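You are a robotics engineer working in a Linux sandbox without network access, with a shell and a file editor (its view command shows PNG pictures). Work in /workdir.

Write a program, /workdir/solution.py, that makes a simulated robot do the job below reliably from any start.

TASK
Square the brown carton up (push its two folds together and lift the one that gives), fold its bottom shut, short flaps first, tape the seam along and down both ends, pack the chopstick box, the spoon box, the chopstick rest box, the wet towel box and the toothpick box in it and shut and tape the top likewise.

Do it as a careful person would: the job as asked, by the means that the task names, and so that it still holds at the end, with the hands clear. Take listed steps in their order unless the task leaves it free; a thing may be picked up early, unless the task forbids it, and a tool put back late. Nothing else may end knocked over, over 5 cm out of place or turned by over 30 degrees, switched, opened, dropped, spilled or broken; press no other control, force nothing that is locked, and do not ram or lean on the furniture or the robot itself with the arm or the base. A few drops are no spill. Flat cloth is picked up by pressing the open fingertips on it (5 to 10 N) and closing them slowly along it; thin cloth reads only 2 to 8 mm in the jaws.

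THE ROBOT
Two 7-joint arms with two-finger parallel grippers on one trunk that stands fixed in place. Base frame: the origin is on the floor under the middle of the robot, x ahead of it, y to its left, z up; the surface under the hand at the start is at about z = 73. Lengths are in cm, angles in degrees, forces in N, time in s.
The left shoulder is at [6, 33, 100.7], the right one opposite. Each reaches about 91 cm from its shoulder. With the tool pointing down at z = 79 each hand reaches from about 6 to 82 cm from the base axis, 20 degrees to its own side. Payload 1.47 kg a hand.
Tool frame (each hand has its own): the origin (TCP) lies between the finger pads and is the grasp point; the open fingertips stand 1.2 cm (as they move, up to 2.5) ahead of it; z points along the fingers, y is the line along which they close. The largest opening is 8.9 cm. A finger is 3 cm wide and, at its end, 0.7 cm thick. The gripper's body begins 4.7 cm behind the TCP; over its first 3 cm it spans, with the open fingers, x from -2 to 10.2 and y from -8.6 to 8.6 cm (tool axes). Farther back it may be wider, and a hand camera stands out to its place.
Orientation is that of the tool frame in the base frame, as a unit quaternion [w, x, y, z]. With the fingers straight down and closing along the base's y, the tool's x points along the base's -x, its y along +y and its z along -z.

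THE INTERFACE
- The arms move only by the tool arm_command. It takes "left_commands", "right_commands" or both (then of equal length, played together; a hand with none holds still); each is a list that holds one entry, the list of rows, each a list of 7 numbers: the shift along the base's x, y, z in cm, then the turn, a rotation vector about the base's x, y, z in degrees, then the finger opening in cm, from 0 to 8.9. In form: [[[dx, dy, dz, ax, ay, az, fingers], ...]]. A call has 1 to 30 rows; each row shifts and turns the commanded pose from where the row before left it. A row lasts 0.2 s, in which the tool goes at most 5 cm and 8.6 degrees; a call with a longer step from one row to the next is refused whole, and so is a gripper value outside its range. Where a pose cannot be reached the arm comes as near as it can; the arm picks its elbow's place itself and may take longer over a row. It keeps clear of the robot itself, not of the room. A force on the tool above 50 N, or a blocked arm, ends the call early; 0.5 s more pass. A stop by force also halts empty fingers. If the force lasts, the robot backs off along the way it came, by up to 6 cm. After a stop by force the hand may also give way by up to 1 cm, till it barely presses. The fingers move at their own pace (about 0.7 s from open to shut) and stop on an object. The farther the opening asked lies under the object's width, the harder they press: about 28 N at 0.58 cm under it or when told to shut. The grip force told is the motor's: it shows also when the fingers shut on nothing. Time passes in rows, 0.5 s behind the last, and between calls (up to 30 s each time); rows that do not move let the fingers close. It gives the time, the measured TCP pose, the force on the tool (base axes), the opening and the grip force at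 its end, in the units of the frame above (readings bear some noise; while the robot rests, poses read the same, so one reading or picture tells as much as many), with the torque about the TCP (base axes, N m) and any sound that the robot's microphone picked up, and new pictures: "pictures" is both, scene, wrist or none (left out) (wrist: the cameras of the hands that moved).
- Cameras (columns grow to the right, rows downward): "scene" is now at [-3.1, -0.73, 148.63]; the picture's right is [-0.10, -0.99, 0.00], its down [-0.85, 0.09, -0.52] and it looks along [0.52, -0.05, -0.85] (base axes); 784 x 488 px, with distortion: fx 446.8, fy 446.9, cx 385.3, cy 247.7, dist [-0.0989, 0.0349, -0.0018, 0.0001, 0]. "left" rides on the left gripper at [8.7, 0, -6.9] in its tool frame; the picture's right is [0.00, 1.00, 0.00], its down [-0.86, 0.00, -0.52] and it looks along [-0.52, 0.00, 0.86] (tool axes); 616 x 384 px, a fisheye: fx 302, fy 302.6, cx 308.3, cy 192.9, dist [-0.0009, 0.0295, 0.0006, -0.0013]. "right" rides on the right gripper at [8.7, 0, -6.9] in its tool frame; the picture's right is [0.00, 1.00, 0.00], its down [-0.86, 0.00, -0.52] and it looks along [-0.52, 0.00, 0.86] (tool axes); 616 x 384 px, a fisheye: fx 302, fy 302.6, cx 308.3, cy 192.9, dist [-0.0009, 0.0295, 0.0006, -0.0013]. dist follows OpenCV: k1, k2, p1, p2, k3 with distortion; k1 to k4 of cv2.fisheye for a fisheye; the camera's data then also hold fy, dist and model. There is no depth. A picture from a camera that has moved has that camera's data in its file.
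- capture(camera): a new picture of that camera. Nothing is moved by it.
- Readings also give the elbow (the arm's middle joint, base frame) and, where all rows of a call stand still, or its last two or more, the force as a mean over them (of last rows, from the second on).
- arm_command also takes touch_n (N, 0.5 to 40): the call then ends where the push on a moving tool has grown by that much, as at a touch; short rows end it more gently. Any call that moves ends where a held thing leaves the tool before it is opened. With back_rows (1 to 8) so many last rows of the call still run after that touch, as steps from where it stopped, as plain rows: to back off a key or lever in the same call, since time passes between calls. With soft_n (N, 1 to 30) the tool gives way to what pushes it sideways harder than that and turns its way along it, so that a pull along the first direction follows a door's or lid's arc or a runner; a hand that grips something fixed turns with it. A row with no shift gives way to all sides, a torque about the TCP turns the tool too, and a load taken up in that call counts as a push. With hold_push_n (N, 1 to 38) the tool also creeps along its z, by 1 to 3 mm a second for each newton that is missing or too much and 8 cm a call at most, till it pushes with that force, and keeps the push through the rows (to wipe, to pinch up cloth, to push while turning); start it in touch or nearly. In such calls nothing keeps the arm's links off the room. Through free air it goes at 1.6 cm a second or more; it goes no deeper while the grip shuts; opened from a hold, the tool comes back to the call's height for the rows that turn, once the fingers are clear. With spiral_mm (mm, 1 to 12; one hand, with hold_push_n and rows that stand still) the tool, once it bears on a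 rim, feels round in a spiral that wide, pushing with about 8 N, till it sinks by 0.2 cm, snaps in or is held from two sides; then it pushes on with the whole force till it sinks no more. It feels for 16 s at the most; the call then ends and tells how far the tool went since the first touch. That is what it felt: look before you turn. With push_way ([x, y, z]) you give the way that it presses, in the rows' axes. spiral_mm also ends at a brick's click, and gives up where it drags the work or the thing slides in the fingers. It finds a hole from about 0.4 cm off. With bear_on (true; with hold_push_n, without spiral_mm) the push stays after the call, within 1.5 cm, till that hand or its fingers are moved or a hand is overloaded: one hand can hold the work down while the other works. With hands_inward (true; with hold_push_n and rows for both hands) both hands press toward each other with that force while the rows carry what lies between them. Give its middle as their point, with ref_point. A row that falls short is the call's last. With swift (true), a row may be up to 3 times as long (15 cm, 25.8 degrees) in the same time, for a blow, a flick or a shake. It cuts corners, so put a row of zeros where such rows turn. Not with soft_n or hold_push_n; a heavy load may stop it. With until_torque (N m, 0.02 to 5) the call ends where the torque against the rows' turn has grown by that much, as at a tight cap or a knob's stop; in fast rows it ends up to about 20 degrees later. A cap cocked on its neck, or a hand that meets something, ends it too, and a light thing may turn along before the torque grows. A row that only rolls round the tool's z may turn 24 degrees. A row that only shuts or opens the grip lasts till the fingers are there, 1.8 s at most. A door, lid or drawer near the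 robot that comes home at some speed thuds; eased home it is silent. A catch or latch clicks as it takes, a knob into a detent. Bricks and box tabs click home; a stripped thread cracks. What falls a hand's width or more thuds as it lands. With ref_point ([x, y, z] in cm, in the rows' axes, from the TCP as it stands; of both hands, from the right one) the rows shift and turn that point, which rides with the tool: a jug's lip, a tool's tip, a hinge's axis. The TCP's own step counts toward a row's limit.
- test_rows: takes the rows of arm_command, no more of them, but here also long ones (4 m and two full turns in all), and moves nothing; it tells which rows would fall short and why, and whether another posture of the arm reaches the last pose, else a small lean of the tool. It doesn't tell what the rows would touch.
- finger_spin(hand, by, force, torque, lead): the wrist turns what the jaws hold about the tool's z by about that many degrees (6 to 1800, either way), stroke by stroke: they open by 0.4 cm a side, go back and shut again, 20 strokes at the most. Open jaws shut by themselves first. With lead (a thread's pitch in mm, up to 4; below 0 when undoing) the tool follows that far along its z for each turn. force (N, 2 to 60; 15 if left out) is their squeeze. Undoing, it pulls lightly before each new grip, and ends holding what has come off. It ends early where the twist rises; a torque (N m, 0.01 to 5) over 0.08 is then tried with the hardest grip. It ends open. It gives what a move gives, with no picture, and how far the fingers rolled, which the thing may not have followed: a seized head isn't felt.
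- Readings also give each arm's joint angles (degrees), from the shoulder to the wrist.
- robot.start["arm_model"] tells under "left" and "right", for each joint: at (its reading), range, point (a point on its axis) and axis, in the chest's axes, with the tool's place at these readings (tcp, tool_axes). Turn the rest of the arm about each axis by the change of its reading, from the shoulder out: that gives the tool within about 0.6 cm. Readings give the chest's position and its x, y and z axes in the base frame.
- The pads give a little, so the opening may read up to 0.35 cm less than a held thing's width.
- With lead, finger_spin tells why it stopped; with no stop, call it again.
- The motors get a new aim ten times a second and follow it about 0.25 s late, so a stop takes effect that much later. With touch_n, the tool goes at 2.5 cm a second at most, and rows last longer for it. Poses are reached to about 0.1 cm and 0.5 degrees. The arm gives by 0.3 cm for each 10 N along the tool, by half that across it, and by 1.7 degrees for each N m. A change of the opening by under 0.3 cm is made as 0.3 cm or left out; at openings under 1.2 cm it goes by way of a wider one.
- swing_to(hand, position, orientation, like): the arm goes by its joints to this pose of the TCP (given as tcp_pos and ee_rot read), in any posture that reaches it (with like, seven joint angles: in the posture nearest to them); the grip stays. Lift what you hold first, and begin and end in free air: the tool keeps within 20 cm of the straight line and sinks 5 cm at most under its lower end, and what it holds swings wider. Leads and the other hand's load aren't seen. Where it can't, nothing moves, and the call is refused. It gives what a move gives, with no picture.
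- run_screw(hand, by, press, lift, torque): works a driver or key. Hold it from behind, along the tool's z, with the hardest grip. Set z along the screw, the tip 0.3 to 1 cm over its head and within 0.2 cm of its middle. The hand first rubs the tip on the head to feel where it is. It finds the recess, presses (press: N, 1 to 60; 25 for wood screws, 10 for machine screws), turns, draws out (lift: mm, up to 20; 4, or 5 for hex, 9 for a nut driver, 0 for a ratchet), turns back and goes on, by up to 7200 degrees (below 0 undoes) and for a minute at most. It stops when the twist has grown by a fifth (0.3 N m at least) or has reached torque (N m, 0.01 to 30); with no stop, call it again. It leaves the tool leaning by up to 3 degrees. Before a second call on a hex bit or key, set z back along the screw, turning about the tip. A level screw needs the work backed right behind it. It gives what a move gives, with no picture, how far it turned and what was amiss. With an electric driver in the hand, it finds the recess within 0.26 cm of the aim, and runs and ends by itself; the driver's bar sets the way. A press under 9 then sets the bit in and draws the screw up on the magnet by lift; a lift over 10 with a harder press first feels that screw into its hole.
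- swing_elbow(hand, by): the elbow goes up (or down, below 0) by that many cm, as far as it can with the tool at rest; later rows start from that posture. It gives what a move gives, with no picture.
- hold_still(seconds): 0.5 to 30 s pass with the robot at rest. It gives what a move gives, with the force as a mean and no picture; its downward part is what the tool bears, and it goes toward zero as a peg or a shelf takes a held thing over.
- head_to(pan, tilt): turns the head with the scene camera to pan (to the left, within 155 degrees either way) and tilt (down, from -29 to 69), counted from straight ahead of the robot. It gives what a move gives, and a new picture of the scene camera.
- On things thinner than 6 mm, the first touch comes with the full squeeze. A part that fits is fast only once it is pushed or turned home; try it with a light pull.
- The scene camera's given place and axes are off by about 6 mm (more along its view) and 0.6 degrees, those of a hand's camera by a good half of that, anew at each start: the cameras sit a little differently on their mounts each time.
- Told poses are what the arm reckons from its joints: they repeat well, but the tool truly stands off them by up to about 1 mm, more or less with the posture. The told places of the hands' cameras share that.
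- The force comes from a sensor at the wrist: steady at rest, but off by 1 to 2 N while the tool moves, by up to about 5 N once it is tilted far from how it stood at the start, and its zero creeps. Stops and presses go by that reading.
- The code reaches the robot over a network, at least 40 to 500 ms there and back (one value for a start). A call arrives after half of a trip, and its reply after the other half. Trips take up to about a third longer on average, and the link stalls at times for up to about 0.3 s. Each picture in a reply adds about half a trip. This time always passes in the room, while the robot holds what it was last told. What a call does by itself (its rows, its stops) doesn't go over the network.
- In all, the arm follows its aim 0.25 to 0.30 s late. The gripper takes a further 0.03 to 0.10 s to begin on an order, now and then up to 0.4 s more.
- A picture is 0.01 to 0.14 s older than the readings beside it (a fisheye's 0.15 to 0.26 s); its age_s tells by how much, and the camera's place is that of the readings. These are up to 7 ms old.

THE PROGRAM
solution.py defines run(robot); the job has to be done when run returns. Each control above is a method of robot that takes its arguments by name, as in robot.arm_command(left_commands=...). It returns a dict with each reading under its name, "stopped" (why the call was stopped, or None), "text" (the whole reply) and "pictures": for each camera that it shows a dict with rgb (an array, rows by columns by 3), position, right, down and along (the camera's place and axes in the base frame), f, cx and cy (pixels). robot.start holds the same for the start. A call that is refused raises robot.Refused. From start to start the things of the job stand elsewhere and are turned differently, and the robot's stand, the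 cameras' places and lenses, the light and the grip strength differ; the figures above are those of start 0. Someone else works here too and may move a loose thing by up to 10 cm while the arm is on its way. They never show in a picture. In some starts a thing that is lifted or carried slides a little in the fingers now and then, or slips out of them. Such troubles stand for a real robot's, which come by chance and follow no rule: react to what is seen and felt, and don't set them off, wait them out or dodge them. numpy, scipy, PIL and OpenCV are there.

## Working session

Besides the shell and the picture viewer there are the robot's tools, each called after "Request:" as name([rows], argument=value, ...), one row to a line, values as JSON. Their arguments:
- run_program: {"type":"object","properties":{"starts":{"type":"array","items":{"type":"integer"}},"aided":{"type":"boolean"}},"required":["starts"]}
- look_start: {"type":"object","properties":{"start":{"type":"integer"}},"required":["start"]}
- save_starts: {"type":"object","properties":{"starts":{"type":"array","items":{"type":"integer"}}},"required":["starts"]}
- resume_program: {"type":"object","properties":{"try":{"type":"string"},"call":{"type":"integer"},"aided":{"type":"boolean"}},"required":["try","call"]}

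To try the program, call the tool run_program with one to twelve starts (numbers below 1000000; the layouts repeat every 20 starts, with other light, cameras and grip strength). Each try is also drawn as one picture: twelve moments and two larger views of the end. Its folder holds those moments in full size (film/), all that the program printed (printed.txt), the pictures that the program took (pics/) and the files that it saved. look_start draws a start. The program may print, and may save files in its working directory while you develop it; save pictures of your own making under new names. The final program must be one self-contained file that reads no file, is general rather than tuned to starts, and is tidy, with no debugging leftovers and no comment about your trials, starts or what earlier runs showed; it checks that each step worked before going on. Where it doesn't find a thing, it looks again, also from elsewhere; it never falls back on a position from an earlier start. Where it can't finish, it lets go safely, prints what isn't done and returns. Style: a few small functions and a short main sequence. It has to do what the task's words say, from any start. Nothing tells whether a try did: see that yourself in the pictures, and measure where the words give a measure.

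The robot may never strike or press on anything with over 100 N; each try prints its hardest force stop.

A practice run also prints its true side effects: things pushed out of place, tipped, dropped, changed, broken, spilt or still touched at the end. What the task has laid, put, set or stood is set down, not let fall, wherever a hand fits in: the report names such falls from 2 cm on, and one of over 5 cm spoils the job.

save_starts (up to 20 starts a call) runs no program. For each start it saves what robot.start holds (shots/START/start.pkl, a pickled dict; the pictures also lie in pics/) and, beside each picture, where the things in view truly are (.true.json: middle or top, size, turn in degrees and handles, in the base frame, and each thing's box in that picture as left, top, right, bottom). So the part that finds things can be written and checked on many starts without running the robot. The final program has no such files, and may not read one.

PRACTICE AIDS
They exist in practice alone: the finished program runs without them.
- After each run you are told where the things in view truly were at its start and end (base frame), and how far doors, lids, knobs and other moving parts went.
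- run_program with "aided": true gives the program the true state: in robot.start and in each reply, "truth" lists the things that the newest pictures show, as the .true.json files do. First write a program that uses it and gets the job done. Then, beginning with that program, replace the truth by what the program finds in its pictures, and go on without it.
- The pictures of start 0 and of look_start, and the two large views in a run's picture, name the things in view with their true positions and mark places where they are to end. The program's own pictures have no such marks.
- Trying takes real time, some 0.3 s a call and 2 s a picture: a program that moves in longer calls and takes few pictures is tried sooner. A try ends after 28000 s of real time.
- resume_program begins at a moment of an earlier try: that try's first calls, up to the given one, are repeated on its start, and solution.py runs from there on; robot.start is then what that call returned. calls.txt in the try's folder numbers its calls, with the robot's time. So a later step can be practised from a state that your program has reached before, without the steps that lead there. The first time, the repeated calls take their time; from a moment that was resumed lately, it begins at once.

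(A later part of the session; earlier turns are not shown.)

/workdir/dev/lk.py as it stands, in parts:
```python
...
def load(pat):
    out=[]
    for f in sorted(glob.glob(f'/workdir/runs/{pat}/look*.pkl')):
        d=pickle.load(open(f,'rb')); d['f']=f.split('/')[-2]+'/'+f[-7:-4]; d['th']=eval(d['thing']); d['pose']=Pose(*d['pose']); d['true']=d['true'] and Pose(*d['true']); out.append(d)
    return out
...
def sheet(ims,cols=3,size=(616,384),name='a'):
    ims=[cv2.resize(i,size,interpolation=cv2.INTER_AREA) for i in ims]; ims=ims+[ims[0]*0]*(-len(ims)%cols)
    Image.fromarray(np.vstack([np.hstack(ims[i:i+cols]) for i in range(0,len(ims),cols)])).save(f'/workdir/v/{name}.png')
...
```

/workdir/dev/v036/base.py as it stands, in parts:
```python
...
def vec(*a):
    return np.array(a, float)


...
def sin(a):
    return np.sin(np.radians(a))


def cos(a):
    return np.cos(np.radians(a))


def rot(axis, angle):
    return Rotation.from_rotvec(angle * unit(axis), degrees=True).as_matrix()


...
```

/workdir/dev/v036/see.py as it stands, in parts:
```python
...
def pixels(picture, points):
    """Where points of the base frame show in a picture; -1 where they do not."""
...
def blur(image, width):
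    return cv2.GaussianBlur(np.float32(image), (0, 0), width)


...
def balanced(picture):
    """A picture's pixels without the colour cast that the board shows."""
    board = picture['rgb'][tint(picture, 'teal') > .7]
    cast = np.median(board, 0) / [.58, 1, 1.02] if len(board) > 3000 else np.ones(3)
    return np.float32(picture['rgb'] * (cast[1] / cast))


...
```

```bash
cd /workdir; grep -v '^ *$' runs/036_start29/printed.txt | cut -c1-200 | grep -B22 -A16 -m1 'TROUBLE seal'; ls runs/036_start29 | head -60 | tr '\n' ' '
```

```text
  199 press right 16 [14.4  1.3]
  207 angles W 89.5 89.5 90.5 B 86.0 87.0 30.6 40.7 T - -0.0 - 1.9 [40.4, 1.0, 87.4] -90.0 90
  210 find HALF_SHUT [51.  1.] 0.0 q 0.43 err [1.9 0.  0. ]
  210 swing right 6.7 [  8. -48.   4. 125.  -2.  80.  12.]
  215 survey HALF_SHUT [49.1  0.9] -0.4 q 0.83 err [ 0.  -0.1 -0.4]
  217 swing left 6.0 [ -2. -41.  -0. 118.  25. 103.  93.]
  229 press left 22 [18.2  2. ]
  229 angles W 90.0 - 90.0 B 90.0 90.0 90.3 90.3 T 0.0 - -0.1 2.8 [40.6, 1.0, 87.4] -91.0 90
  229 find HALF_SHUT [50.1  0.9] -0.4 q 0.44 err [0.8 0.1 0.6]
  229 swing right 6.1 [  8. -48.   4. 125.  -2.  80.  12.]
  233 survey HALF_SHUT [49.3  0.9] -0.5 q 0.74 err [ 0.  -0.   0.5]
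  237 find GUN [ 37. -30.] 0 q 0.56 err None
  237 swing right 26.0 [  8. -48.   4. 125.  -2.  80.  12.]
  241 survey GUN [ 35.5 -31.2] -0.4 q 0.54 err None
  243 bare tape gun 0.0
  253 grip 22.1 l[49.5  8.4 94.1]F[ 0  0 17]w8.6 r[ 36.3 -31.2  76.8]F[ 1 -2  0]w2.2
  254 gun [ 3.8 -1.7  0.2] 0 T [0.07, -0.03, -0.09] F [0.2, -0.7, 1.3]
  266 gun [ 3.9 -1.7 -0. ] 65 T [0.36, 0.36, 0.02] F [1.0, -0.7, 1.8]
  271 slide [ 0.2  0.  -0.2] l[49.4  8.4 94.1]F[ 0  0 17]w8.6 r[ 49.1 -22.4 114.7]F[ 2  0 -2]w2.2
  273 STOP stopped in row 8 (right hand): the held thing left the tool; the commanded pose is now the
      moved red tape gun [49.1, -24.1, 110.8] [49.1, -34.5, 79.3] 92.0 90
  276 STOP stopped in row 3 (left hand): the held thing left the tool; the commanded pose is now the 
TROUBLE seal: stopped in row 8 (right hand): the held thing left the tool; the commanded pose is now the measured one
  284 angles W 89.9 89.9 90.1 B 87.4 87.5 52.1 52.1 T - 0.5 - - [40.6, 1.2, 87.4] -91.0 90
  286 find HALF_SHUT [50.5  1. ] 0.0 q 0.47 err [ 1.2 -0.   1. ]
  286 swing right 7.7 [  5. -48.   5. 125.   0.  80.  10.]
  294 survey HALF_SHUT [49.3  1.1] -0.7 q 0.74 err [0.  0.  0.3]
  297 swing left 5.5 [ -2. -41.  -0. 118.  25. 103.  93.]
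  307 press left 22 [18.6  2. ]
  307 angles W 90.0 - 90.0 B 90.0 90.0 90.3 90.3 T 0.0 - -0.6 2.5 [40.8, 1.2, 87.4] -91.0 90
  307 find HALF_SHUT [50.3  1.1] -0.7 q 0.42 err [0.8 0.  0.3]
  307 swing right 6.2 [  5. -48.   5. 125.   0.  80.  10.]
  312 survey HALF_SHUT [49.6  1. ] -0.7 q 0.73 err [ 0.  -0.   0.3]
  314 find GUN [ 52.5 -38. ] 72 q 0.34 err None
  314 swing right 26.2 [-13. -44.   6. 120.  27.  99. -75.]
  321 survey GUN [ 49.2 -38.5] 92.2 q 0.27 err None
  324 survey GUN [ 49.4 -36.9] 90.7 q 0.29 err None
  328 survey GUN [ 50.2 -38.8] 84.4 q 0.13 err None
  331 survey GUN [ 47.1 -33.5] 103.8 q 0.18 err None
calls.txt film film.png look001.pkl look002.pkl look003.pkl look004.pkl look005.pkl look006.pkl look007.pkl look008.pkl look009.pkl look010.pkl look011.pkl look012.pkl look013.pkl look014.pkl look015.pkl look016.pkl look017.pkl look018.pkl look019.pkl look020.pkl look021.pkl look022.pkl look023.pkl look024.pkl look025.pkl look026.pkl look027.pkl look028.pkl look029.pkl look030.pkl look031.pkl look032.pkl look033.pkl look034.pkl look035.pkl look036.pkl look037.pkl look038.pkl look039.pkl look040.pkl look041.pkl look042.pkl look043.pkl look044.pkl look045.pkl look046.pkl look047.pkl look048.pkl look049.pkl look050.pkl look051.pkl look052.pkl look053.pkl look054.pkl look055.pkl look056.pkl look057.pkl 
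```

```bash
cd /workdir; for r in 035 036; do for f in runs/${r}_start*/printed.txt; do echo "$f $(grep 'press right 16' $f | sed 's/.*16 //' | tr '\n' ' ')"; done; done | sed 's/runs.//; s/.printed.txt//'; grep -n -E '^ *(8[5-9]|9[0-9]|1[01][0-9])\b' runs/036_start38/calls.txt | cut -c1-220 | head -5; head -3 runs/036_start38/calls.txt | cut -c1-200; ls runs/036_start38/film runs/036_start38/pics | head -40 | tr '\n' ' '
```

```text
035_start0 [15.4  1.1] [14.5  1.3] 
035_start2 [14.4  1.2] [14.3  1.5] [15.2  1.2] [14.4  1.4] 
035_start21 [14.8  1.2] [14.4  1.5] 
035_start26 [15.5  1.2] [14.7  1.5] [14.4  1.2] [15.2  1.5] 
035_start28 [14.4  1.1] [14.7  1.3] [14.6  1. ] [14.3  1.3] 
035_start29 [15.1  1.1] [15.3  1.5] 
035_start31 [14.7  1.2] [15.3  1.4] 
035_start33 [15.3  1.2] [14.8  1.4] 
035_start36 [15.   1.2] [14.2  1.3] 
035_start37 [15.9  1.3] [14.2  1.3] [14.2  1.1] [14.2  1.4] 
035_start38 [14.5  1.2] [14.2  1.4] 
035_start39 [14.7  1.1] [14.8  1.3] [14.2  1. ] [14.7  1.3] 
036_start0 [14.6  1.1] [15.2  1.4] [14.3  1. ] [15.   1.4] 
036_start19 [15.8  1.2] [15.   1.5] [15.4  1.2] [14.8  1.5] 
036_start2 [14.6  1.2] [14.7  1.5] [15.2  1.1] [14.5  1.5] 
036_start21 [15.4  1.3] [15.   1.6] [16.1  1.2] [14.4  1.6] 
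036_start28 [15.3  1.2] [14.2  1.3] [14.9  1. ] [14.2  1.3] 
036_start29 [14.7  1.1] [14.4  1.3] 
036_start31 [14.5  1.1] [14.5  1.3] [16.5  1. ] [15.2  1.2] 
036_start33 [14.8  1.2] [14.7  1.4] [15.9  1.1] [14.3  1.3] 
036_start36 [15.3  1.1] [14.6  1.3] [15.  1.] [15.2  1.4] 
036_start38 [10.3  2. ] [14.2  1.5] 
036_start39 [15.1  1.1] [14.3  1.3] [15.8  1. ] [14.7  1.2] 
036_start7 [15.   1.2] [14.7  1.4] [15.8  1.1] [14.2  1.4] 
85:85 191.0 s arm_command
86:86 191.1 s capture
87:87 192.4 s arm_command
88:88 197.0 s arm_command
89:89 199.9 s arm_command
1 3.2 s arm_command
2 3.3 s capture
3 3.7 s capture
runs/036_start38/film: 00_0s.png 01_39s.png 02_87s.png 03_141s.png 04_191s.png 05_253s.png 06_322s.png 07_361s.png 08_402s.png 09_442s.png 10_484s.png 11_527s.png  runs/036_start38/pics: 000_left.json 000_left.png 000_right.json 000_right.png 000_scene.json 000_scene.png 002_scene.json 002_scene.png 003_scene.json 003_scene.png 008_right.json 008_right.png 011_right.json 011_right.png 016_right.json 016_right.png 020_scene.json 020_scene.png 025_right.json 025_right.png 032_scene.json 032_scene.png 049_scene.json 049_scene.png 067_scene.json 
```

```bash
cd /workdir; sed -n 84,118p runs/036_start38/calls.txt | tr '\n' ';'; ls runs/036_start38/pics | grep png | tr '\n' ' '; grep -v '^ *$' runs/035_start38/printed.txt | grep -A9 'survey STANDING' | cut -c1-170; cat dev/mont.py
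```

```text
84 187.0 s arm_command;85 191.0 s arm_command;86 191.1 s capture;87 192.4 s arm_command;88 197.0 s arm_command;89 199.9 s arm_command;90 203.7 s arm_command;91 203.8 s capture;92 205.0 s arm_command;93 206.9 s arm_command;94 208.1 s arm_command;95 209.2 s arm_command;96 210.2 s arm_command;97 211.3 s arm_command;98 212.1 s arm_command;99 216.4 s arm_command;100 219.6 s arm_command;101 221.4 s arm_command;102 223.9 s arm_command;103 224.0 s capture;104 225.9 s arm_command;105 227.6 s arm_command;106 228.6 s arm_command;107 229.7 s arm_command;108 230.5 s arm_command;109 231.4 s arm_command;110 232.2 s arm_command;111 236.4 s arm_command;112 236.6 s capture;113 240.2 s arm_command;114 240.4 s capture;115 242.9 s swing_to;116 244.2 s arm_command;117 245.3 s hold_still;118 245.4 s capture;000_left.png 000_right.png 000_scene.png 002_scene.png 003_scene.png 008_right.png 011_right.png 016_right.png 020_scene.png 025_right.png 032_scene.png 049_scene.png 067_scene.png 068_scene.png 073_right.png 080_scene.png 093_scene.png 097_right.png 104_scene.png 107_scene.png 113_scene.png 126_scene.png 136_scene.png 138_scene.png 142_right.png 147_right.png 151_right.png 154_right.png 157_right.png 163_scene.png 166_scene.png 168_scene.png 172_right.png 177_right.png 181_right.png 184_right.png 187_right.png 193_scene.png 196_scene.png 198_scene.png 202_right.png 207_right.png 210_right.png 214_right.png 217_right.png 222_scene.png 225_scene.png 227_scene.png 231_right.png 236_right.png 239_right.png 242_right.png 246_right.png 251_scene.png 254_scene.png 256_scene.png 260_right.png 265_right.png 268_right.png 271_right.png 275_right.png 280_scene.png 283_scene.png 285_scene.png 289_right.png 294_right.png 297_right.png 300_right.png 303_right.png 309_scene.png 312_scene.png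 314_scene.png 318_right.png 323_right.png 326_right.png 329_right.png 332_right.png 338_scene.png 341_scene.png   171 survey STANDING [58.5 -0. ] 0.4 q 0.83 err [ 0.1 -0.   0.4]
  174 swing left 12.2 [  4. -40.   0. 115.  15. 103.  98.]
  179 swing right 14.1 [ 11. -40.  -3. 115.  13. 102. 101.]
  184 bare carton 0.0
  189 angles W 88.4 88.3 91.7 B 94.2 96.9 -0.3 0.0 T 0.0 -0.0 - - [49.6, 0.8, 87.4] -90.0 90
  202 angles W 88.3 88.3 91.7 B 92.8 93.0 -0.8 0.0 T - -0.0 - 1.3 [49.5, 0.7, 87.4] -91.0 90
  208 press right 16 [14.5  1.2]
  219 angles W 87.7 87.7 92.3 B 88.6 83.5 38.4 0.0 T 0.0 -0.0 - - [49.7, 1.3, 87.4] -90.0 90
  228 press right 16 [14.2  1.4]
  236 angles W 89.5 89.5 90.5 B 86.0 87.0 30.8 40.4 T 0.0 - - 1.9 [49.8, 0.8, 87.4] -90.0 90
import sys
from PIL import Image, ImageDraw
def mont(out, files, cols=2, scale=1.0):
    ims=[Image.open(f).convert('RGB') for f in files]
    ims=[im.resize((int(im.width*scale),int(im.height*scale)),Image.LANCZOS) for im in ims]
    w=max(i.width for i in ims); h=max(i.height for i in ims)
    W=Image.new('RGB',(w*cols,h*((len(ims)+cols-1)//cols)))
    for j,im in enumerate(ims):
        ImageDraw.Draw(im).text((3,3),files[j].split('/')[-1],fill=(255,255,0))
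        W.paste(im,((j%cols)*w,(j//cols)*h))
    W.save(out)
if __name__=='__main__':
    mont(sys.argv[1], sys.argv[4:], int(sys.argv[2]), float(sys.argv[3]))
```

```bash
cd /workdir; python3 dev/mont.py v/a.png 2 0.9 runs/036_start38/pics/{104,107,113,126}_scene.png; for f in runs/036_start*/printed.txt; do echo "$f $(grep -A6 'survey STANDING' $f | grep angles | head -2 | sed 's/.*W //; s/ T .*//' | tr '\n' '|') $(grep 'survey STANDING' $f | tail -1 | sed 's/.*err//')"; done | sed 's/runs.//; s/.printed.txt//'
```

```text
036_start0 87.6 87.6 92.4 B 84.1 83.3 -2.3 -2.0|87.7 87.7 92.3 B 95.2 95.1 -1.4 -1.4|  [ 0.  -0.  -0.5]
036_start19 88.0 88.0 92.0 B 96.0 97.2 -1.6 0.0|88.0 88.0 92.0 B 94.6 95.2 -1.5 0.0|  [-0.1 -0.1 -0.2]
036_start2 89.8 89.8 90.2 B 96.2 96.8 -0.7 0.0|89.6 89.6 90.4 B 95.2 95.1 -1.2 0.0|  [0.  0.1 0.5]
036_start21 89.8 89.8 90.2 B 95.6 94.8 -0.0 0.0|89.6 89.6 90.4 B 95.0 94.9 -1.1 0.0|  [0.1 0.  0.2]
036_start28 88.8 88.8 91.2 B 96.9 96.6 -0.3 0.0|88.7 88.7 91.3 B 95.7 95.7 -0.9 0.0|  [-0.1 -0.1  0.5]
036_start29 87.4 87.4 92.6 B 81.7 79.3 -3.8 -2.6|87.8 87.8 92.2 B 93.8 93.9 -1.4 -1.4|  [-0.   0.  -0.5]
036_start31 88.5 88.5 91.5 B 95.8 97.1 -1.1 0.0|88.3 88.3 91.7 B 94.8 94.8 -1.5 0.0|  [-0.1 -0.1 -0.5]
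036_start33 89.3 89.3 90.7 B 95.9 95.7 -1.3 0.0|88.9 88.9 91.1 B 95.0 94.5 -1.5 0.0|  [-0.1 -0.1  0. ]
036_start36 90.1 90.1 89.9 B 96.6 95.8 -1.1 0.0|89.9 89.9 90.1 B 94.7 94.6 -1.5 0.0|  [-0.1 -0.   0.5]
036_start38 87.4 87.4 92.6 B 82.0 80.2 -3.2 -2.4|87.7 87.7 92.3 B 93.0 92.7 -1.5 -1.5|  [-0.1 -2.6  0.8]
036_start39 91.2 91.1 88.9 B 97.0 95.4 -0.3 0.0|90.7 90.7 89.3 B 96.5 95.5 -1.0 0.0|  [-0.1 -0.2 -0.4]
036_start7 87.4 87.3 92.6 B 81.5 79.7 -3.8 -2.9|87.8 87.8 92.2 B 95.9 95.9 -1.4 -1.4|  [ 0.  -0.  -0.1]
```

View /workdir/v/a.png

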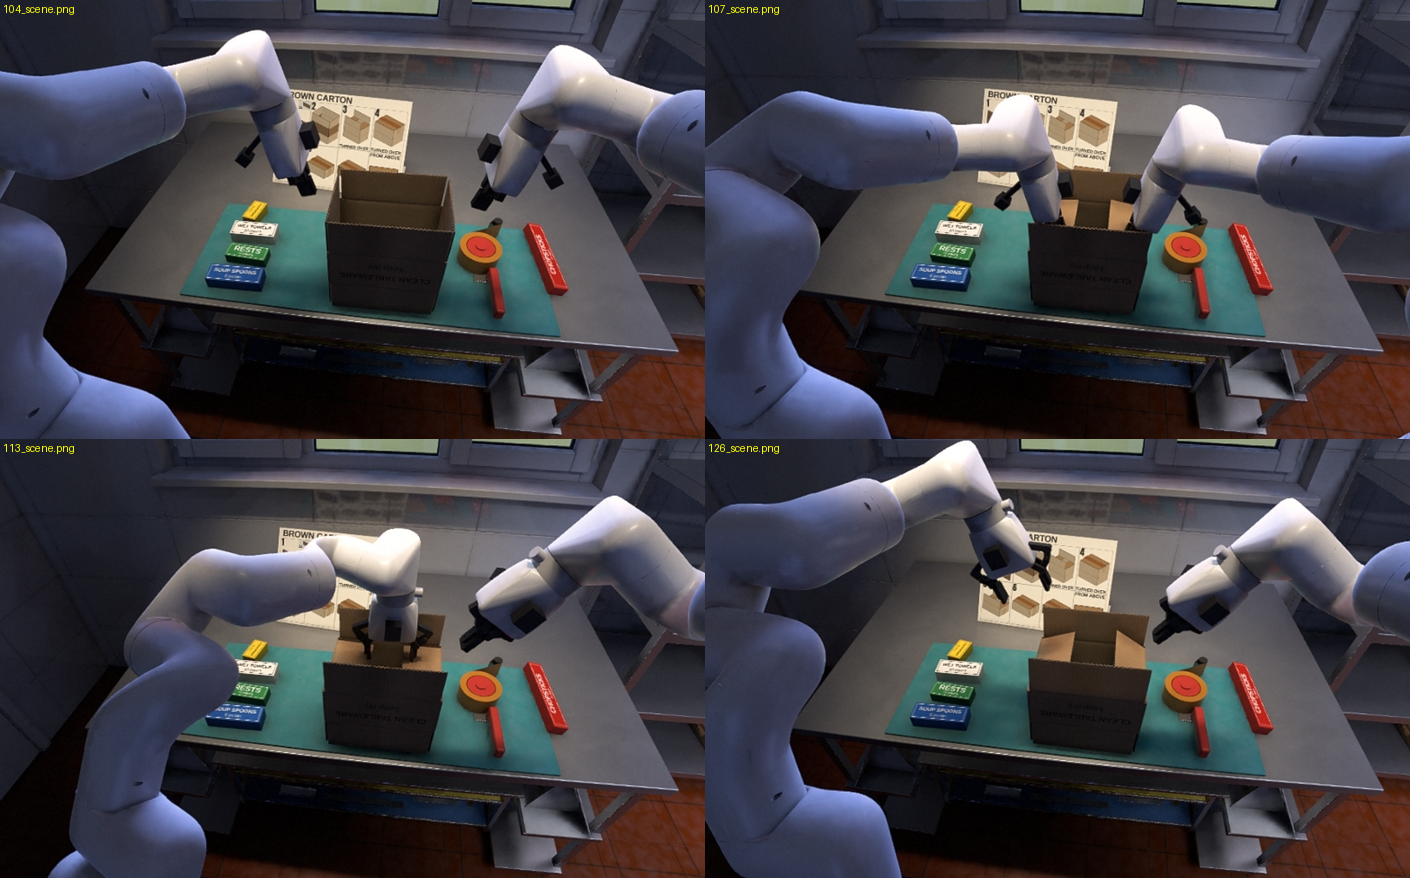

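```bash
cd /workdir; cat dev/lk.py; sed -n '/^GUN/,/^BOXES/p' dev/v035/see.py; grep -n 'GUN' dev/v035/see.py | head; sed -n '/def topple/,/^def take/p' dev/v035/gun.py; cat > /tmp/s.py <<'E'
import pickle,glob,sys
from PIL import Image
import numpy as np
ims=[]
for run,t0,n in (('036_start29',313,3),('035_start21',260,3),('035_start29',250,3)):
    k=0
    for f in sorted(glob.glob(f'/workdir/runs/{run}/look*.pkl')):
        d=pickle.load(open(f,'rb'))
        g=d['truth'].get('red tape gun')
        if d['t']>t0 and 'GUN' in d['thing'].upper() and k<n and (not g or g['tilt']>10 or run.startswith('036')) and d['t']>290:
            print(f[-25:],d['t'],d['tag'],d['thing'],g and (g['centre'],g['yaw'],g['tilt'],g.get('size'))); k+=1
            ims.append(Image.fromarray(np.uint8(np.clip(d['picture']['rgb'],0,255))).resize((560,350)))
W=Image.new('RGB',(560*3,350*3))
for i,im in enumerate(ims): W.paste(im,(i%3*560,i//3*350))
W.save('/workdir/v/a.png')
E
python3 /tmp/s.py
```

```text
import sys,pickle,glob,time
exec(open('/workdir/dev/base.py').read()+open('/workdir/dev/see.py').read())
GUNS=[GUN]*4
np.set_printoptions(precision=1,suppress=True,linewidth=200)
from PIL import Image
def load(pat):
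    out=[]
    for f in sorted(glob.glob(f'/workdir/runs/{pat}/look*.pkl')):
        d=pickle.load(open(f,'rb')); d['f']=f.split('/')[-2]+'/'+f[-7:-4]; d['th']=eval(d['thing']); d['pose']=Pose(*d['pose']); d['true']=d['true'] and Pose(*d['true']); out.append(d)
    return out
def draw(pic,th,poses,im=None):
    im=np.uint8(np.clip(pic['rgb'],0,255)) if im is None else im
    for p,col in zip(poses,((0,255,0),(255,0,255),(0,255,255))):
        if p is None: continue
        for part in th.parts:
            P=p.place+part@rot(Z,p.yaw).T; P=np.concatenate([P[:,None]*t+P[None]*(1-t) for t in np.linspace(0,1,9)]).reshape(-1,3)
            u=pixels(pic,P); u=u[(u!=-1).all(1)]
            if len(u): cv2.polylines(im,[np.int32(cv2.convexHull(u)*16)],True,col,1,cv2.LINE_AA,4)
    return im
def sheet(ims,cols=3,size=(616,384),name='a'):
    ims=[cv2.resize(i,size,interpolation=cv2.INTER_AREA) for i in ims]; ims=ims+[ims[0]*0]*(-len(ims)%cols)
    Image.fromarray(np.vstack([np.hstack(ims[i:i+cols]) for i in range(0,len(ims),cols)])).save(f'/workdir/v/{name}.png')
def err(p,t): return np.r_[(p.place-t.place)[:2],(p.yaw-t.yaw+90)%180-90]
GUN, GUN_OVER = tape_gun(0), tape_gun(180)
GUNS = [GUN, GUN_OVER, tape_gun(90, 5), tape_gun(-90, 21)]
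BOXES = [Thing('chopstick box', 'red', [block(22.5, 4.2, 3)]), Thing('spoon box', 'blue', [block(14, 5, 3.6)]),
28:GUN, GUN_OVER = tape_gun(0), tape_gun(180)
29:GUNS = [GUN, GUN_OVER, tape_gun(90, 5), tape_gun(-90, 21)]
def topple(body, gun):
    """Push a gun that has fallen and stands on its edge over onto its back."""
    way = rot(Z, gun.yaw)[:, 1] * (1 if gun.thing is GUNS[2] else -1)
    reel = gun.place + rot(Z, gun.yaw) @ gun.thing.parts[1].mean(0) * [1, 1, 0]
    path = [tips(reel + way * push + Z * up, frame(-Z, X), 0) for push, up in ((-6, 22), (-6, 9.3), (3, 9.3))]
    body.prepare('right', path)
    body.go('right', path[0])
    body.go('right', *path[1:], step=.5, touch_n=12)
    body.retire('right')


def take_gun(body, board, home, pose):
s/036_start29/look021.pkl 314.3 find GUN None
s/036_start29/look022.pkl 321.2 survey GUN None
s/036_start29/look023.pkl 324.5 survey GUN None
s/035_start21/look025.pkl 356.8 find GUNS[2] None
s/035_start21/look026.pkl 366.1 survey GUNS[2] None
s/035_start21/look027.pkl 368.6 survey GUNS[3] None
s/035_start29/look022.pkl 293.4 find GUNS[3] None
s/035_start29/look023.pkl 297.8 survey GUNS[2] None
s/035_start29/look024.pkl 300.5 survey GUNS[3] None
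```

View /workdir/v/a.png

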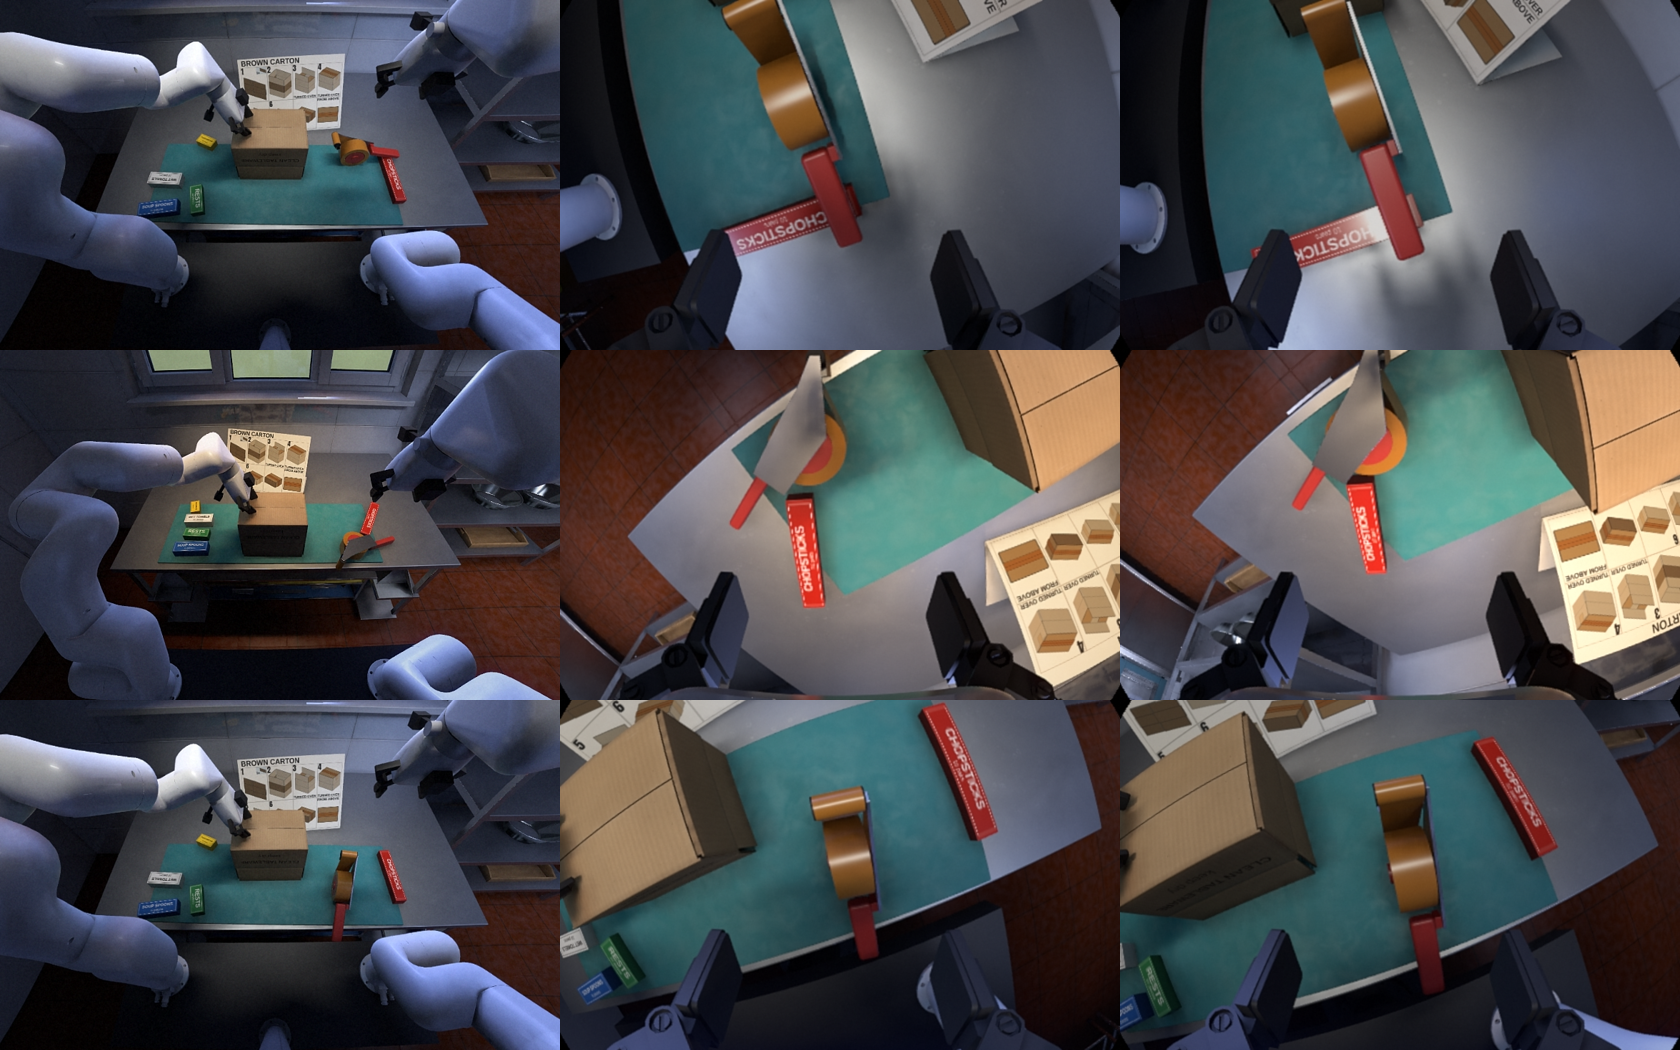

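```bash
cd /workdir; grep -n -B1 -A8 'def tape_gun' dev/v035/see.py; grep 'moved red tape' runs/035_start{21,29}/printed.txt | tail -4; grep -h 'red tape gun' -r shots/0/pics/*.true.json | head -c 600; python3 - <<'E'
exec(open('/workdir/dev/lk.py').read())
def rect(pic,c,yaw,z,half=20,cell=.06):
    n=int(half/cell); g=np.arange(-n,n+1)*cell
    P=vec(c[0],c[1],z)+(g[None,:,None]*X-g[int(n*.35):-int(n*.35),None,None]*Y)@rot(Z,yaw).T
    im=np.uint8(np.clip(cv2.remap(np.float32(pic['rgb']),pixels(pic,P),None,cv2.INTER_LINEAR)*1.3,0,255))
    for k in range(-20,21,5):
        u=int(n+k/cell); cv2.line(im,(u,0),(u,8),(255,255,0)); v=int(n-int(n*.35)-k/cell); cv2.line(im,(0,v),(8,v),(255,255,0))
        for j in range(-10,11,5): cv2.circle(im,(u,int(n-int(n*.35)-j/cell)),1,(255,255,0),-1)
    return im
L=lambda r,k: pickle.load(open(f'/workdir/runs/{r}/look{k:03d}.pkl','rb'))
ims=[]
d=L('035_start21',26); print(d['pose'],d['picture']['position'])
ims+= [rect(d['picture'],d['pose'][0]+rot(Z,d['pose'][1])@vec(4,0,0),d['pose'][1],79.4)]
d=L('036_start29',22); ims+=[rect(d['picture'],(49.1,-34.5),92,80)]
d=L('035_start29',23); print(d['pose']); ims+=[rect(d['picture'],d['pose'][0]+rot(Z,d['pose'][1])@vec(4,0,0),d['pose'][1],80)]
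d=L('036_start0',3); print(d['true'],d['tag']); ims+=[rect(d['picture'],d['true'][0]+rot(Z,d['true'][1])@vec(4,0,0),d['true'][1],79)]
sheet(ims,2,ims[0].shape[1::-1])
E
```

```text
17-
18:def tape_gun(roll, pitch=0):
19-    """Handle and reel of the gun, lying on the board in some attitude."""
20-    reel = np.array([(7.6 + 5.3 * cos(a), 2.6 + 5.3 * sin(a), z) for a in range(0, 360, 15) for z in (-2.5, 2.5)])
21-    parts = [part @ (rot(Y, -pitch) @ rot(X, roll)).T for part in (block(12.8, 2.2, 3.2, (-4.8, 0, -1.6)), reel)]
22-    return Thing('tape gun', 'orange', [part - Z * (parts[1][:, 2].min() - .5 * abs(cos(roll))) for part in parts])
23-
24-
25-MAT = Thing('board', 'teal', [block(35, 92, 0)])
26-FLAT, TUBE, STANDING = carton(27.2, .9, 41), carton(27.2, 17.6), carton(17.6, 27.2)
runs/035_start29/printed.txt:      moved red tape gun [37.2, -29.6, 88.4] [30.8, -23.2, 78.2] -9.0 90
runs/035_start29/printed.txt:      moved red tape gun [30.8, -23.2, 78.2] [28.8, -28.0, 77.3] -63.0 12
runs/035_start29/printed.txt:      moved red tape gun [73.7, -34.5, 108.4] [36.4, -25.5, 76.7] -9.0 0
runs/035_start29/printed.txt:      moved red tape gun [48.0, -23.5, 104.2] [49.8, -29.6, 77.0] -1.0 4
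{"time_s": 0.0, "things": [{"name": "brown carton", "centre": [43.6, 10.6, 74.0], "size": [24.0, 10.1, 0.4], "yaw": -90.0, "tilt": 0, "foot_top_z": [73.8, 74.1], "box": [114, 86, 241, 163]}, {"name": "chopstick box", "centre": [47.3, -44.5, 75.3], "size": [22.5, 4.2, 3.0], "yaw": 166.0, "tilt": 0, "foot_top_z": [73.8, 76.8], "box": [-50, 106, -4, 214]}, {"name": "brown carton inside", "top": [39.1, 10.6, 82.6], "size": [22.8, 15.8], "yaw": -90.0}, {"name": "spoon box", "centre": [32.3, 33.6, 75.6], "size": [14.0, 5.0, 3.6], "yaw": -88.0, "tilt": 0, "foot_top_z": [73.8, 77.4], "box": [251, 17, (array([ 70.4, -44.1,  73.8]), np.float64(152.63414006068737)) [ 51.1 -25.8 114.6]
(array([ 30.2, -23.4,  73.8]), np.float64(-9.307053173475246))
(array([ 39.8, -30.1,  73.8]), 0.0) survey
```

View /workdir/v/a.png

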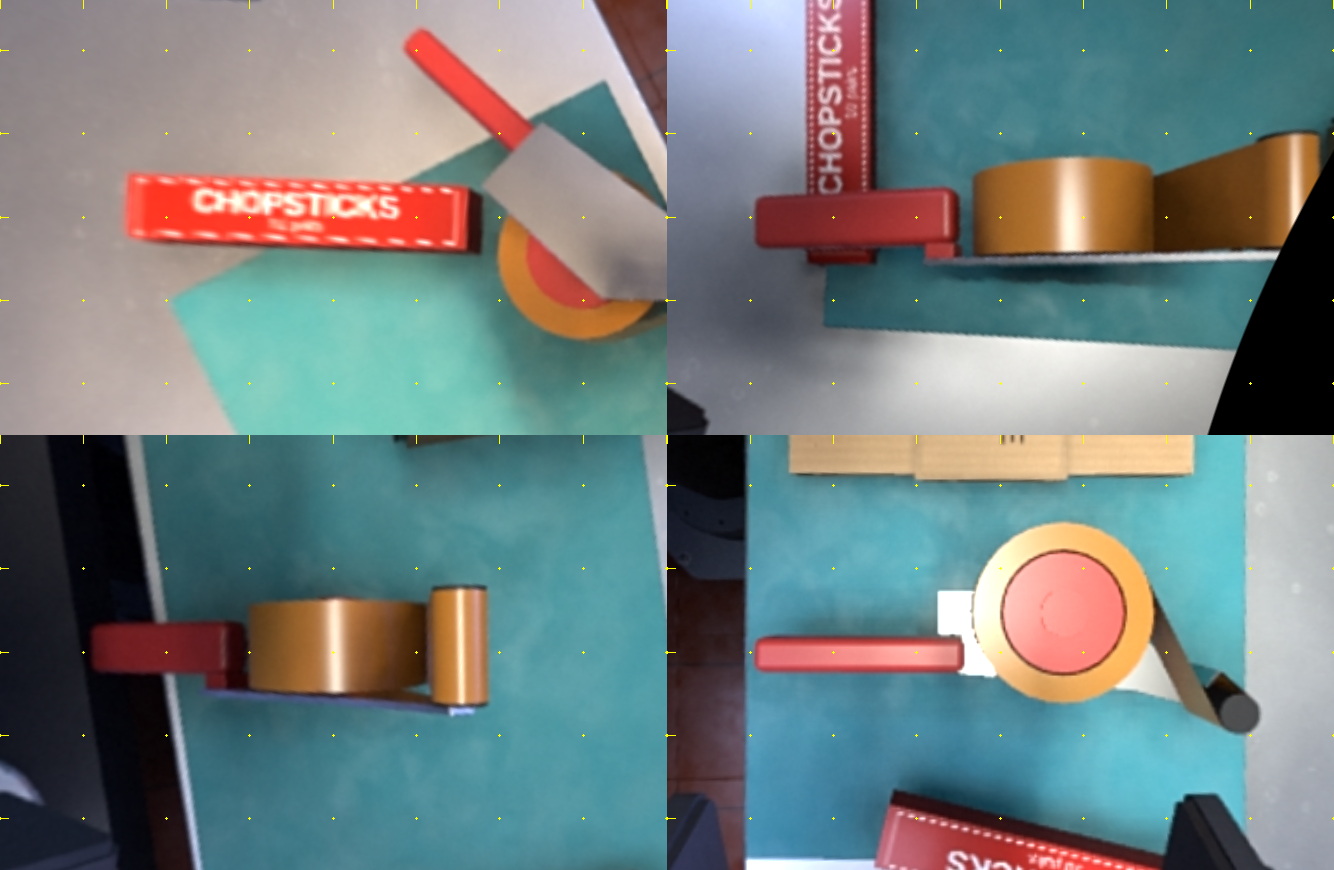

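```bash
cd /workdir; for s in 19 21 33; do grep -v '^ *$' runs/036_start$s/printed.txt | grep -B4 -A7 -m1 'TROUBLE pack' | cut -c1-150; echo; done; grep -h -E 'slide|gun down' runs/036_start*/printed.txt | cut -c1-32 | tr '\n' ';'; grep -h bare runs/03[56]_start*/printed.txt | awk '$NF>0' | tr '\n' ';'
```

```text
  632 survey BOXES[2] [36.7 21.4] 86.2 q 0.93 err [-0.   0.1 -0.8]
  636 bare chopstick rest box 2.0
  641 grip l[36.7 21.6 77.3]F[0 0 0]w4.5
  644 STOP stopped in row 4 (left hand): the held thing left the tool; the commanded pose is now the 
TROUBLE pack: stopped in row 4 (left hand): the held thing left the tool; the commanded pose is now the measured one
  645 angles W 89.8 - 90.2 B 89.8 - - 90.1 T 1.4 1.4 -1.0 -0.0 [56.9, -7.6, 79.0] -97.0 90
  648 find HALF_SHUT [49.5 -7. ] -7.2 q 0.44 err [ 1.2 -0.5 -0.2]
  648 swing right 3.9 [  5. -48.   5. 125.   0.  80.  10.]
  653 survey HALF_SHUT [48.3 -6.6] -7.0 q 0.79 err [ 0. -0.  0.]
  655 area chopstick rest box [np.float32(0.0), np.float32(0.0)]
  655 find BOXES[2] [37.  20.5] 84 q 0.61 err [ 0.3 -0.7 -3. ]
  655 swing left 15.1 [ 45. -50. -13. 124. -23.  85.  33.]

  614 bare spoon box 0.0
  619 grip l[54.8 33.6 77.9]F[0 0 1]w5.0
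      moved spoon box [54.8, 33.6, 75.6] [55.2, 31.1, 75.6] -103.0 0
  623 STOP stopped in row 11 (left hand): the held thing left the tool; the commanded pose is now the
TROUBLE pack: stopped in row 11 (left hand): the held thing left the tool; the commanded pose is now the measured one
  625 angles W 89.7 - 90.3 B 89.9 - 90.1 90.1 T 1.4 - -0.6 1.2 [68.5, 0.1, 79.0] -90.0 90
  628 find HALF_SHUT [60.5  0.5] 0.0 q 0.31 err [0.7 0.4 0. ]
  628 swing right 7.8 [ 24. -48.  -3. 125. -11.  81.  21.]
  633 survey HALF_SHUT [59.7 -0. ] 0.4 q 0.50 err [-0.1 -0.1  0.4]
  637 survey HALF_SHUT [60.1  0. ] 0.5 q 0.78 err [ 0.3 -0.1  0.5]
  640 area spoon box [np.float32(0.0), np.float32(0.0)]
  640 find BOXES[1] [56.5 31. ] 72 q 0.54 err [ 1.3 -0.1 -5. ]

  669 survey BOXES[2] [42.4 19.8] 96.1 q 0.84 err [-0.2 -0.   0.1]
  674 bare chopstick rest box 2.0
  679 grip l[42.3 20.  77.4]F[2 0 2]w4.5
  683 STOP stopped in row 7 (left hand): the held thing left the tool; the commanded pose is now the 
TROUBLE pack: stopped in row 7 (left hand): the held thing left the tool; the commanded pose is now the measured one
  684 angles W 89.9 - 90.1 B 89.8 - 90.1 90.1 T 1.4 1.4 -0.7 -0.3 [61.9, -6.5, 79.0] -96.0 90
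  688 find HALF_SHUT [55.  -4.5] -6.1 q 0.44 err [ 1.8  1.1 -0. ]
  688 swing right 5.7 [  4. -48.   6. 126.   1.  80.   9.]
  693 survey HALF_SHUT [53.1 -5.5] -6.5 q 0.73 err [-0.1  0.1 -0.5]
  696 area chopstick rest box [np.float32(0.0), np.float32(0.0)]
  696 find BOXES[2] [44.  20.5] -78 q 0.65 err [1.8 0.7 6. ]
  696 swing left 10.9 [ 47. -50. -14. 124. -24.  86.  34.]

  314 slide [ 0.1  0.  -0.2] l[5;  414 gun down -0.05 r[ 40.9 -30; 1027 slide [-0.   0.  -0.3] l[5; 1130 gun down -0.09 r[ 41.1 -30;  288 slide [-0.   0.  -0.6] l[4;  386 gun down -0.04 r[ 37.1 -41;  950 slide [ 0.   0.  -0.3] l[4; 1044 gun down -0.02 r[ 37.  -42;  299 slide [ 0.   0.  -0.3] l[5;  393 gun down -0.03 r[ 42.1 -36;  930 slide [ 0.1  0.  -0.1] l[5; 1024 gun down -0.01 r[ 42.3 -36;  313 slide [-0.  -0.  -0.3] l[5;  402 gun down -0.02 r[ 62.2 -30; 1059 slide [-0.1 -0.  -0.3] l[5; 1148 gun down -0.02 r[ 62.1 -30;  286 slide [ 0.   0.  -0.3] l[4;  377 gun down 0.01 r[ 34.7 -28.;  874 slide [ 0.  -0.  -0.4] l[4;  967 gun down 0.01 r[ 34.8 -28.;  271 slide [ 0.2  0.  -0.2] l[4;  320 slide [ 0.  -0.  -0.2] l[4;  419 gun down 0.02 r[ 37.4 -23.;  984 slide [ 0.  -0.  -0.5] l[4; 1080 gun down 0.0 r[ 37.3 -23.5;  304 slide [ 0.   0.  -0.6] l[5;  403 gun down 0.02 r[ 41.6 -43.;  996 slide [-0.  -0.  -0.6] l[5; 1095 gun down -0.03 r[ 41.6 -43;  275 slide [ 0.1  0.  -0.1] l[4;  362 gun down -0.01 r[ 36.  -31;  870 slide [ 0.  -0.  -0.2] l[4; 1025 gun down -0.06 r[ 36.1 -31;  294 slide [ 0.1 -0.  -0.4] l[5;  395 gun down -0.08 r[ 36.6 -41;  928 slide [ 0.  -0.  -0.5] l[5; 1025 gun down 0.01 r[ 36.7 -41.;  292 slide [ 0.1 -0.  -0.5] l[5;  392 gun down 0.05 r[ 42.4 -36.;  957 slide [-0.  -0.  -0.7] l[5; 1056 gun down 0.02 r[ 42.4 -36.;  284 bare tape gun 1.0;  535 bare chopstick box 1.0;  657 bare chopstick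 rest box 13.0;  669 bare chopstick rest box 1.0;  699 bare chopstick rest box 15.0;  711 bare chopstick rest box 2.0;  740 bare chopstick rest box 11.0;  752 bare chopstick rest box 2.0;  781 bare chopstick rest box 12.0;  795 bare chopstick rest box 1.0;  827 bare chopstick rest box 13.0;  841 bare chopstick rest box 2.0;  873 bare chopstick rest box 11.0;  885 bare chopstick rest box 2.0;  629 bare chopstick rest box 12.0;  727 bare wet towel box 1.0;  779 bare toothpick box 1.0;  652 bare spoon box 1.0;  712 bare chopstick rest box 15.0;  721 bare chopstick rest box 2.0; 1014 bare tape gun 1.0;  538 bare spoon box 4.0;  549 bare spoon box 11.0;  668 bare wet towel box 2.0;  247 bare tape gun 1.0;  358 bare tape gun 1.0;  554 bare tape gun 1.0;  111 bare carton 1.0;   40 bare carton 1.0;  657 bare chopstick rest box 21.0;  669 bare chopstick rest box 1.0;  721 bare wet towel box 4.0;  647 bare chopstick rest box 6.0;  658 bare chopstick rest box 2.0;  759 bare wet towel box 2.0;  796 bare wet towel box 2.0;  831 bare wet towel box 1.0;  869 bare wet towel box 1.0;  907 bare wet towel box 1.0;  629 bare chopstick rest box 10.0;  640 bare chopstick rest box 2.0;  675 bare chopstick rest box 4.0;  728 bare chopstick rest box 3.0;  788 bare wet towel box 1.0;  636 bare chopstick rest box 2.0;  756 bare chopstick rest box 9.0;  681 bare chopstick rest box 2.0;  674 bare chopstick rest box 2.0;  711 bare chopstick rest box 1.0;  602 bare chopstick rest box 2.0;  596 bare spoon box 4.0;  666 bare chopstick rest box 8.0;
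```

```bash
cd /workdir/dev; cat ev.py; python3 - <<'E'
exec(open('/workdir/dev/lk.py').read())
L=lambda r,k: pickle.load(open(f'/workdir/runs/{r}/look{k:03d}.pkl','rb'))
# hue / saturation of the roll's ring, the hub and the handle on the gun lying on its back, and of the carton
for run in sorted(glob.glob('/workdir/runs/036_*')):
    r=run.split('/')[-1]; out=[]
    T=next((d['true'] for d in (L(r,k) for k in (3,4,5)) if d['true']),None)
    if T is None: continue
    for k in (2,3):
        d=L(r,k); pic=dict(d['picture']); pic['rgb']=balanced(pic); hsv=cv2.cvtColor(blur(pic['rgb'],.7),cv2.COLOR_RGB2HSV)
        pose=d['pose']
        for nm,P in (('ring',[(7.6+4.5*cos(a),2.6+4.5*sin(a),5.5) for a in range(0,360,20)]),('hub',[(7.6+2*cos(a),2.6+2*sin(a),5.5) for a in range(0,360,20)]),('handle',[(x,0,4.6) for x in range(-9,1)])):
            u=pixels(pic,pose[0]+np.array(P)@rot(Z,pose[1]).T); v=cv2.remap(hsv,u[None],None,cv2.INTER_NEAREST)[0]; v[:,0]=(v[:,0]+180)%360-180
            m=np.median(v,0); out.append('%s %3.0f %.2f %3.0f'%(nm,*m))
    print(r[4:],' | '.join(out))
E
```

```text
# offline check of survey(): python3 dev/ev.py [patch.py]
import sys, os
exec(open('/workdir/dev/lk.py').read())
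cv2.setNumThreads(1)
prep = lambda p: {**p, 'rgb': balanced(p)}
if len(sys.argv) > 1: exec(open(sys.argv[1]).read())
from multiprocessing import Pool
files = sorted(glob.glob('/workdir/runs/03[4-9]_start*/look*.pkl') + glob.glob('/workdir/runs/04*_start*/look*.pkl'))
def one(f):
    d = pickle.load(open(f, 'rb'))
    if d['tag'] != os.environ.get('TAG', 'survey') or not d['true']: return None
    th = eval(d['thing']); t = Pose(*d['true'], th); old = Pose(*d['pose'], th)
    if th.name == 'tape gun' and (th is not GUN or d['truth']['red tape gun']['tilt'] > 5): return None
    pic = prep(d['picture'])
    guess = Pose(t.place + vec(1, -1, 0), old.yaw + 2, th)
    if d['tag'] == 'survey': p, q = fit(pic, match(pic, [th], guess)[0])
    else: p, q = match(pic, [th], guess)
    return f.split('/')[-2] + '/' + f[-7:-4], d['thing'], err(p, t), q
R = [r for r in Pool(2).map(one, files, 8) if r]
pickle.dump(R, open('/tmp/ev.pkl', 'wb'))
for k in sorted({r[1] for r in R}):
    E = np.array([r[2] for r in R if r[1] == k]); Q = np.array([r[3] for r in R if r[1] == k]); N = [r[0] for r in R if r[1] == k]
    bad = [(n, e.round(1).tolist(), round(q, 2)) for n, e, q in zip(N, E, Q) if np.abs(e[:2]).max() > .75 * (1 if os.environ.get('TAG', 'survey') == 'survey' else 5) or abs(e[2]) > (2.5 if os.environ.get('TAG', 'survey') == 'survey' else 12)]
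    print(k, len(E), 'med', np.median(E, 0).round(2).tolist(), 'p90', np.percentile(np.abs(E), 90, axis=0).round(2).tolist(), 'q10/50', np.percentile(Q, [0, 10, 50]).round(2).tolist(), 'low', (Q < .5).sum(), 'bad', len(bad), *(sorted(bad, key=lambda b: -b[2])[:3]))
start0 ring  29 0.78 149 | hub   3 0.75 152 | handle   3 0.69 139 | ring  33 0.61 207 | hub   9 0.53 218 | handle   8 0.48 192
start19 ring  28 0.72 149 | hub   2 0.72 172 | handle   2 0.67 105 | ring  31 0.57 172 | hub   6 0.48 182 | handle   5 0.45 166
start2 ring  28 0.74 152 | hub   3 0.74 160 | handle   3 0.68 132 | ring  31 0.52 209 | hub   6 0.45 223 | handle   5 0.45 189
start21 ring  29 0.73 169 | hub   4 0.76 188 | handle   3 0.68 147 | ring  41 0.49 224 | hub  14 0.36 224 | handle   9 0.44 223
start28 ring  28 0.70 142 | hub   2 0.70 164 | handle   1 0.65  90 | ring  31 0.59 176 | hub   7 0.51 185 | handle   7 0.45 157
start29 ring  28 0.72 155 | hub   3 0.73 177 | handle   2 0.67 123 | ring  31 0.61 166 | hub   8 0.50 168 | handle   5 0.51 144
start31 ring  23 0.65  98 | hub  -1 0.69 111 | handle   1 0.74  48 | ring  31 0.63 153 | hub   7 0.54 163 | handle   7 0.46 142
start33 ring  27 0.76 150 | hub   3 0.76 163 | handle   2 0.68 143 | ring  32 0.59 204 | hub  10 0.52 211 | handle   6 0.50 189
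start36 ring  27 0.75 160 | hub   2 0.74 176 | handle   2 0.68 130 | ring  32 0.59 201 | hub   9 0.52 211 | handle   8 0.47 192
start38 ring  30 0.76 198 | hub   4 0.75 206 | handle   3 0.71 186 | ring  34 0.53 220 | hub   9 0.42 225 | handle   8 0.42 214
start39 ring  27 0.74 164 | hub   2 0.74 177 | handle   2 0.67 142 | ring  32 0.55 167 | hub  11 0.51 176 | handle   7 0.52 160
start7 ring  28 0.74 169 | hub   3 0.74 176 | handle   2 0.68 158 | ring  32 0.61 165 | hub   9 0.55 175 | handle   9 0.50 155
```

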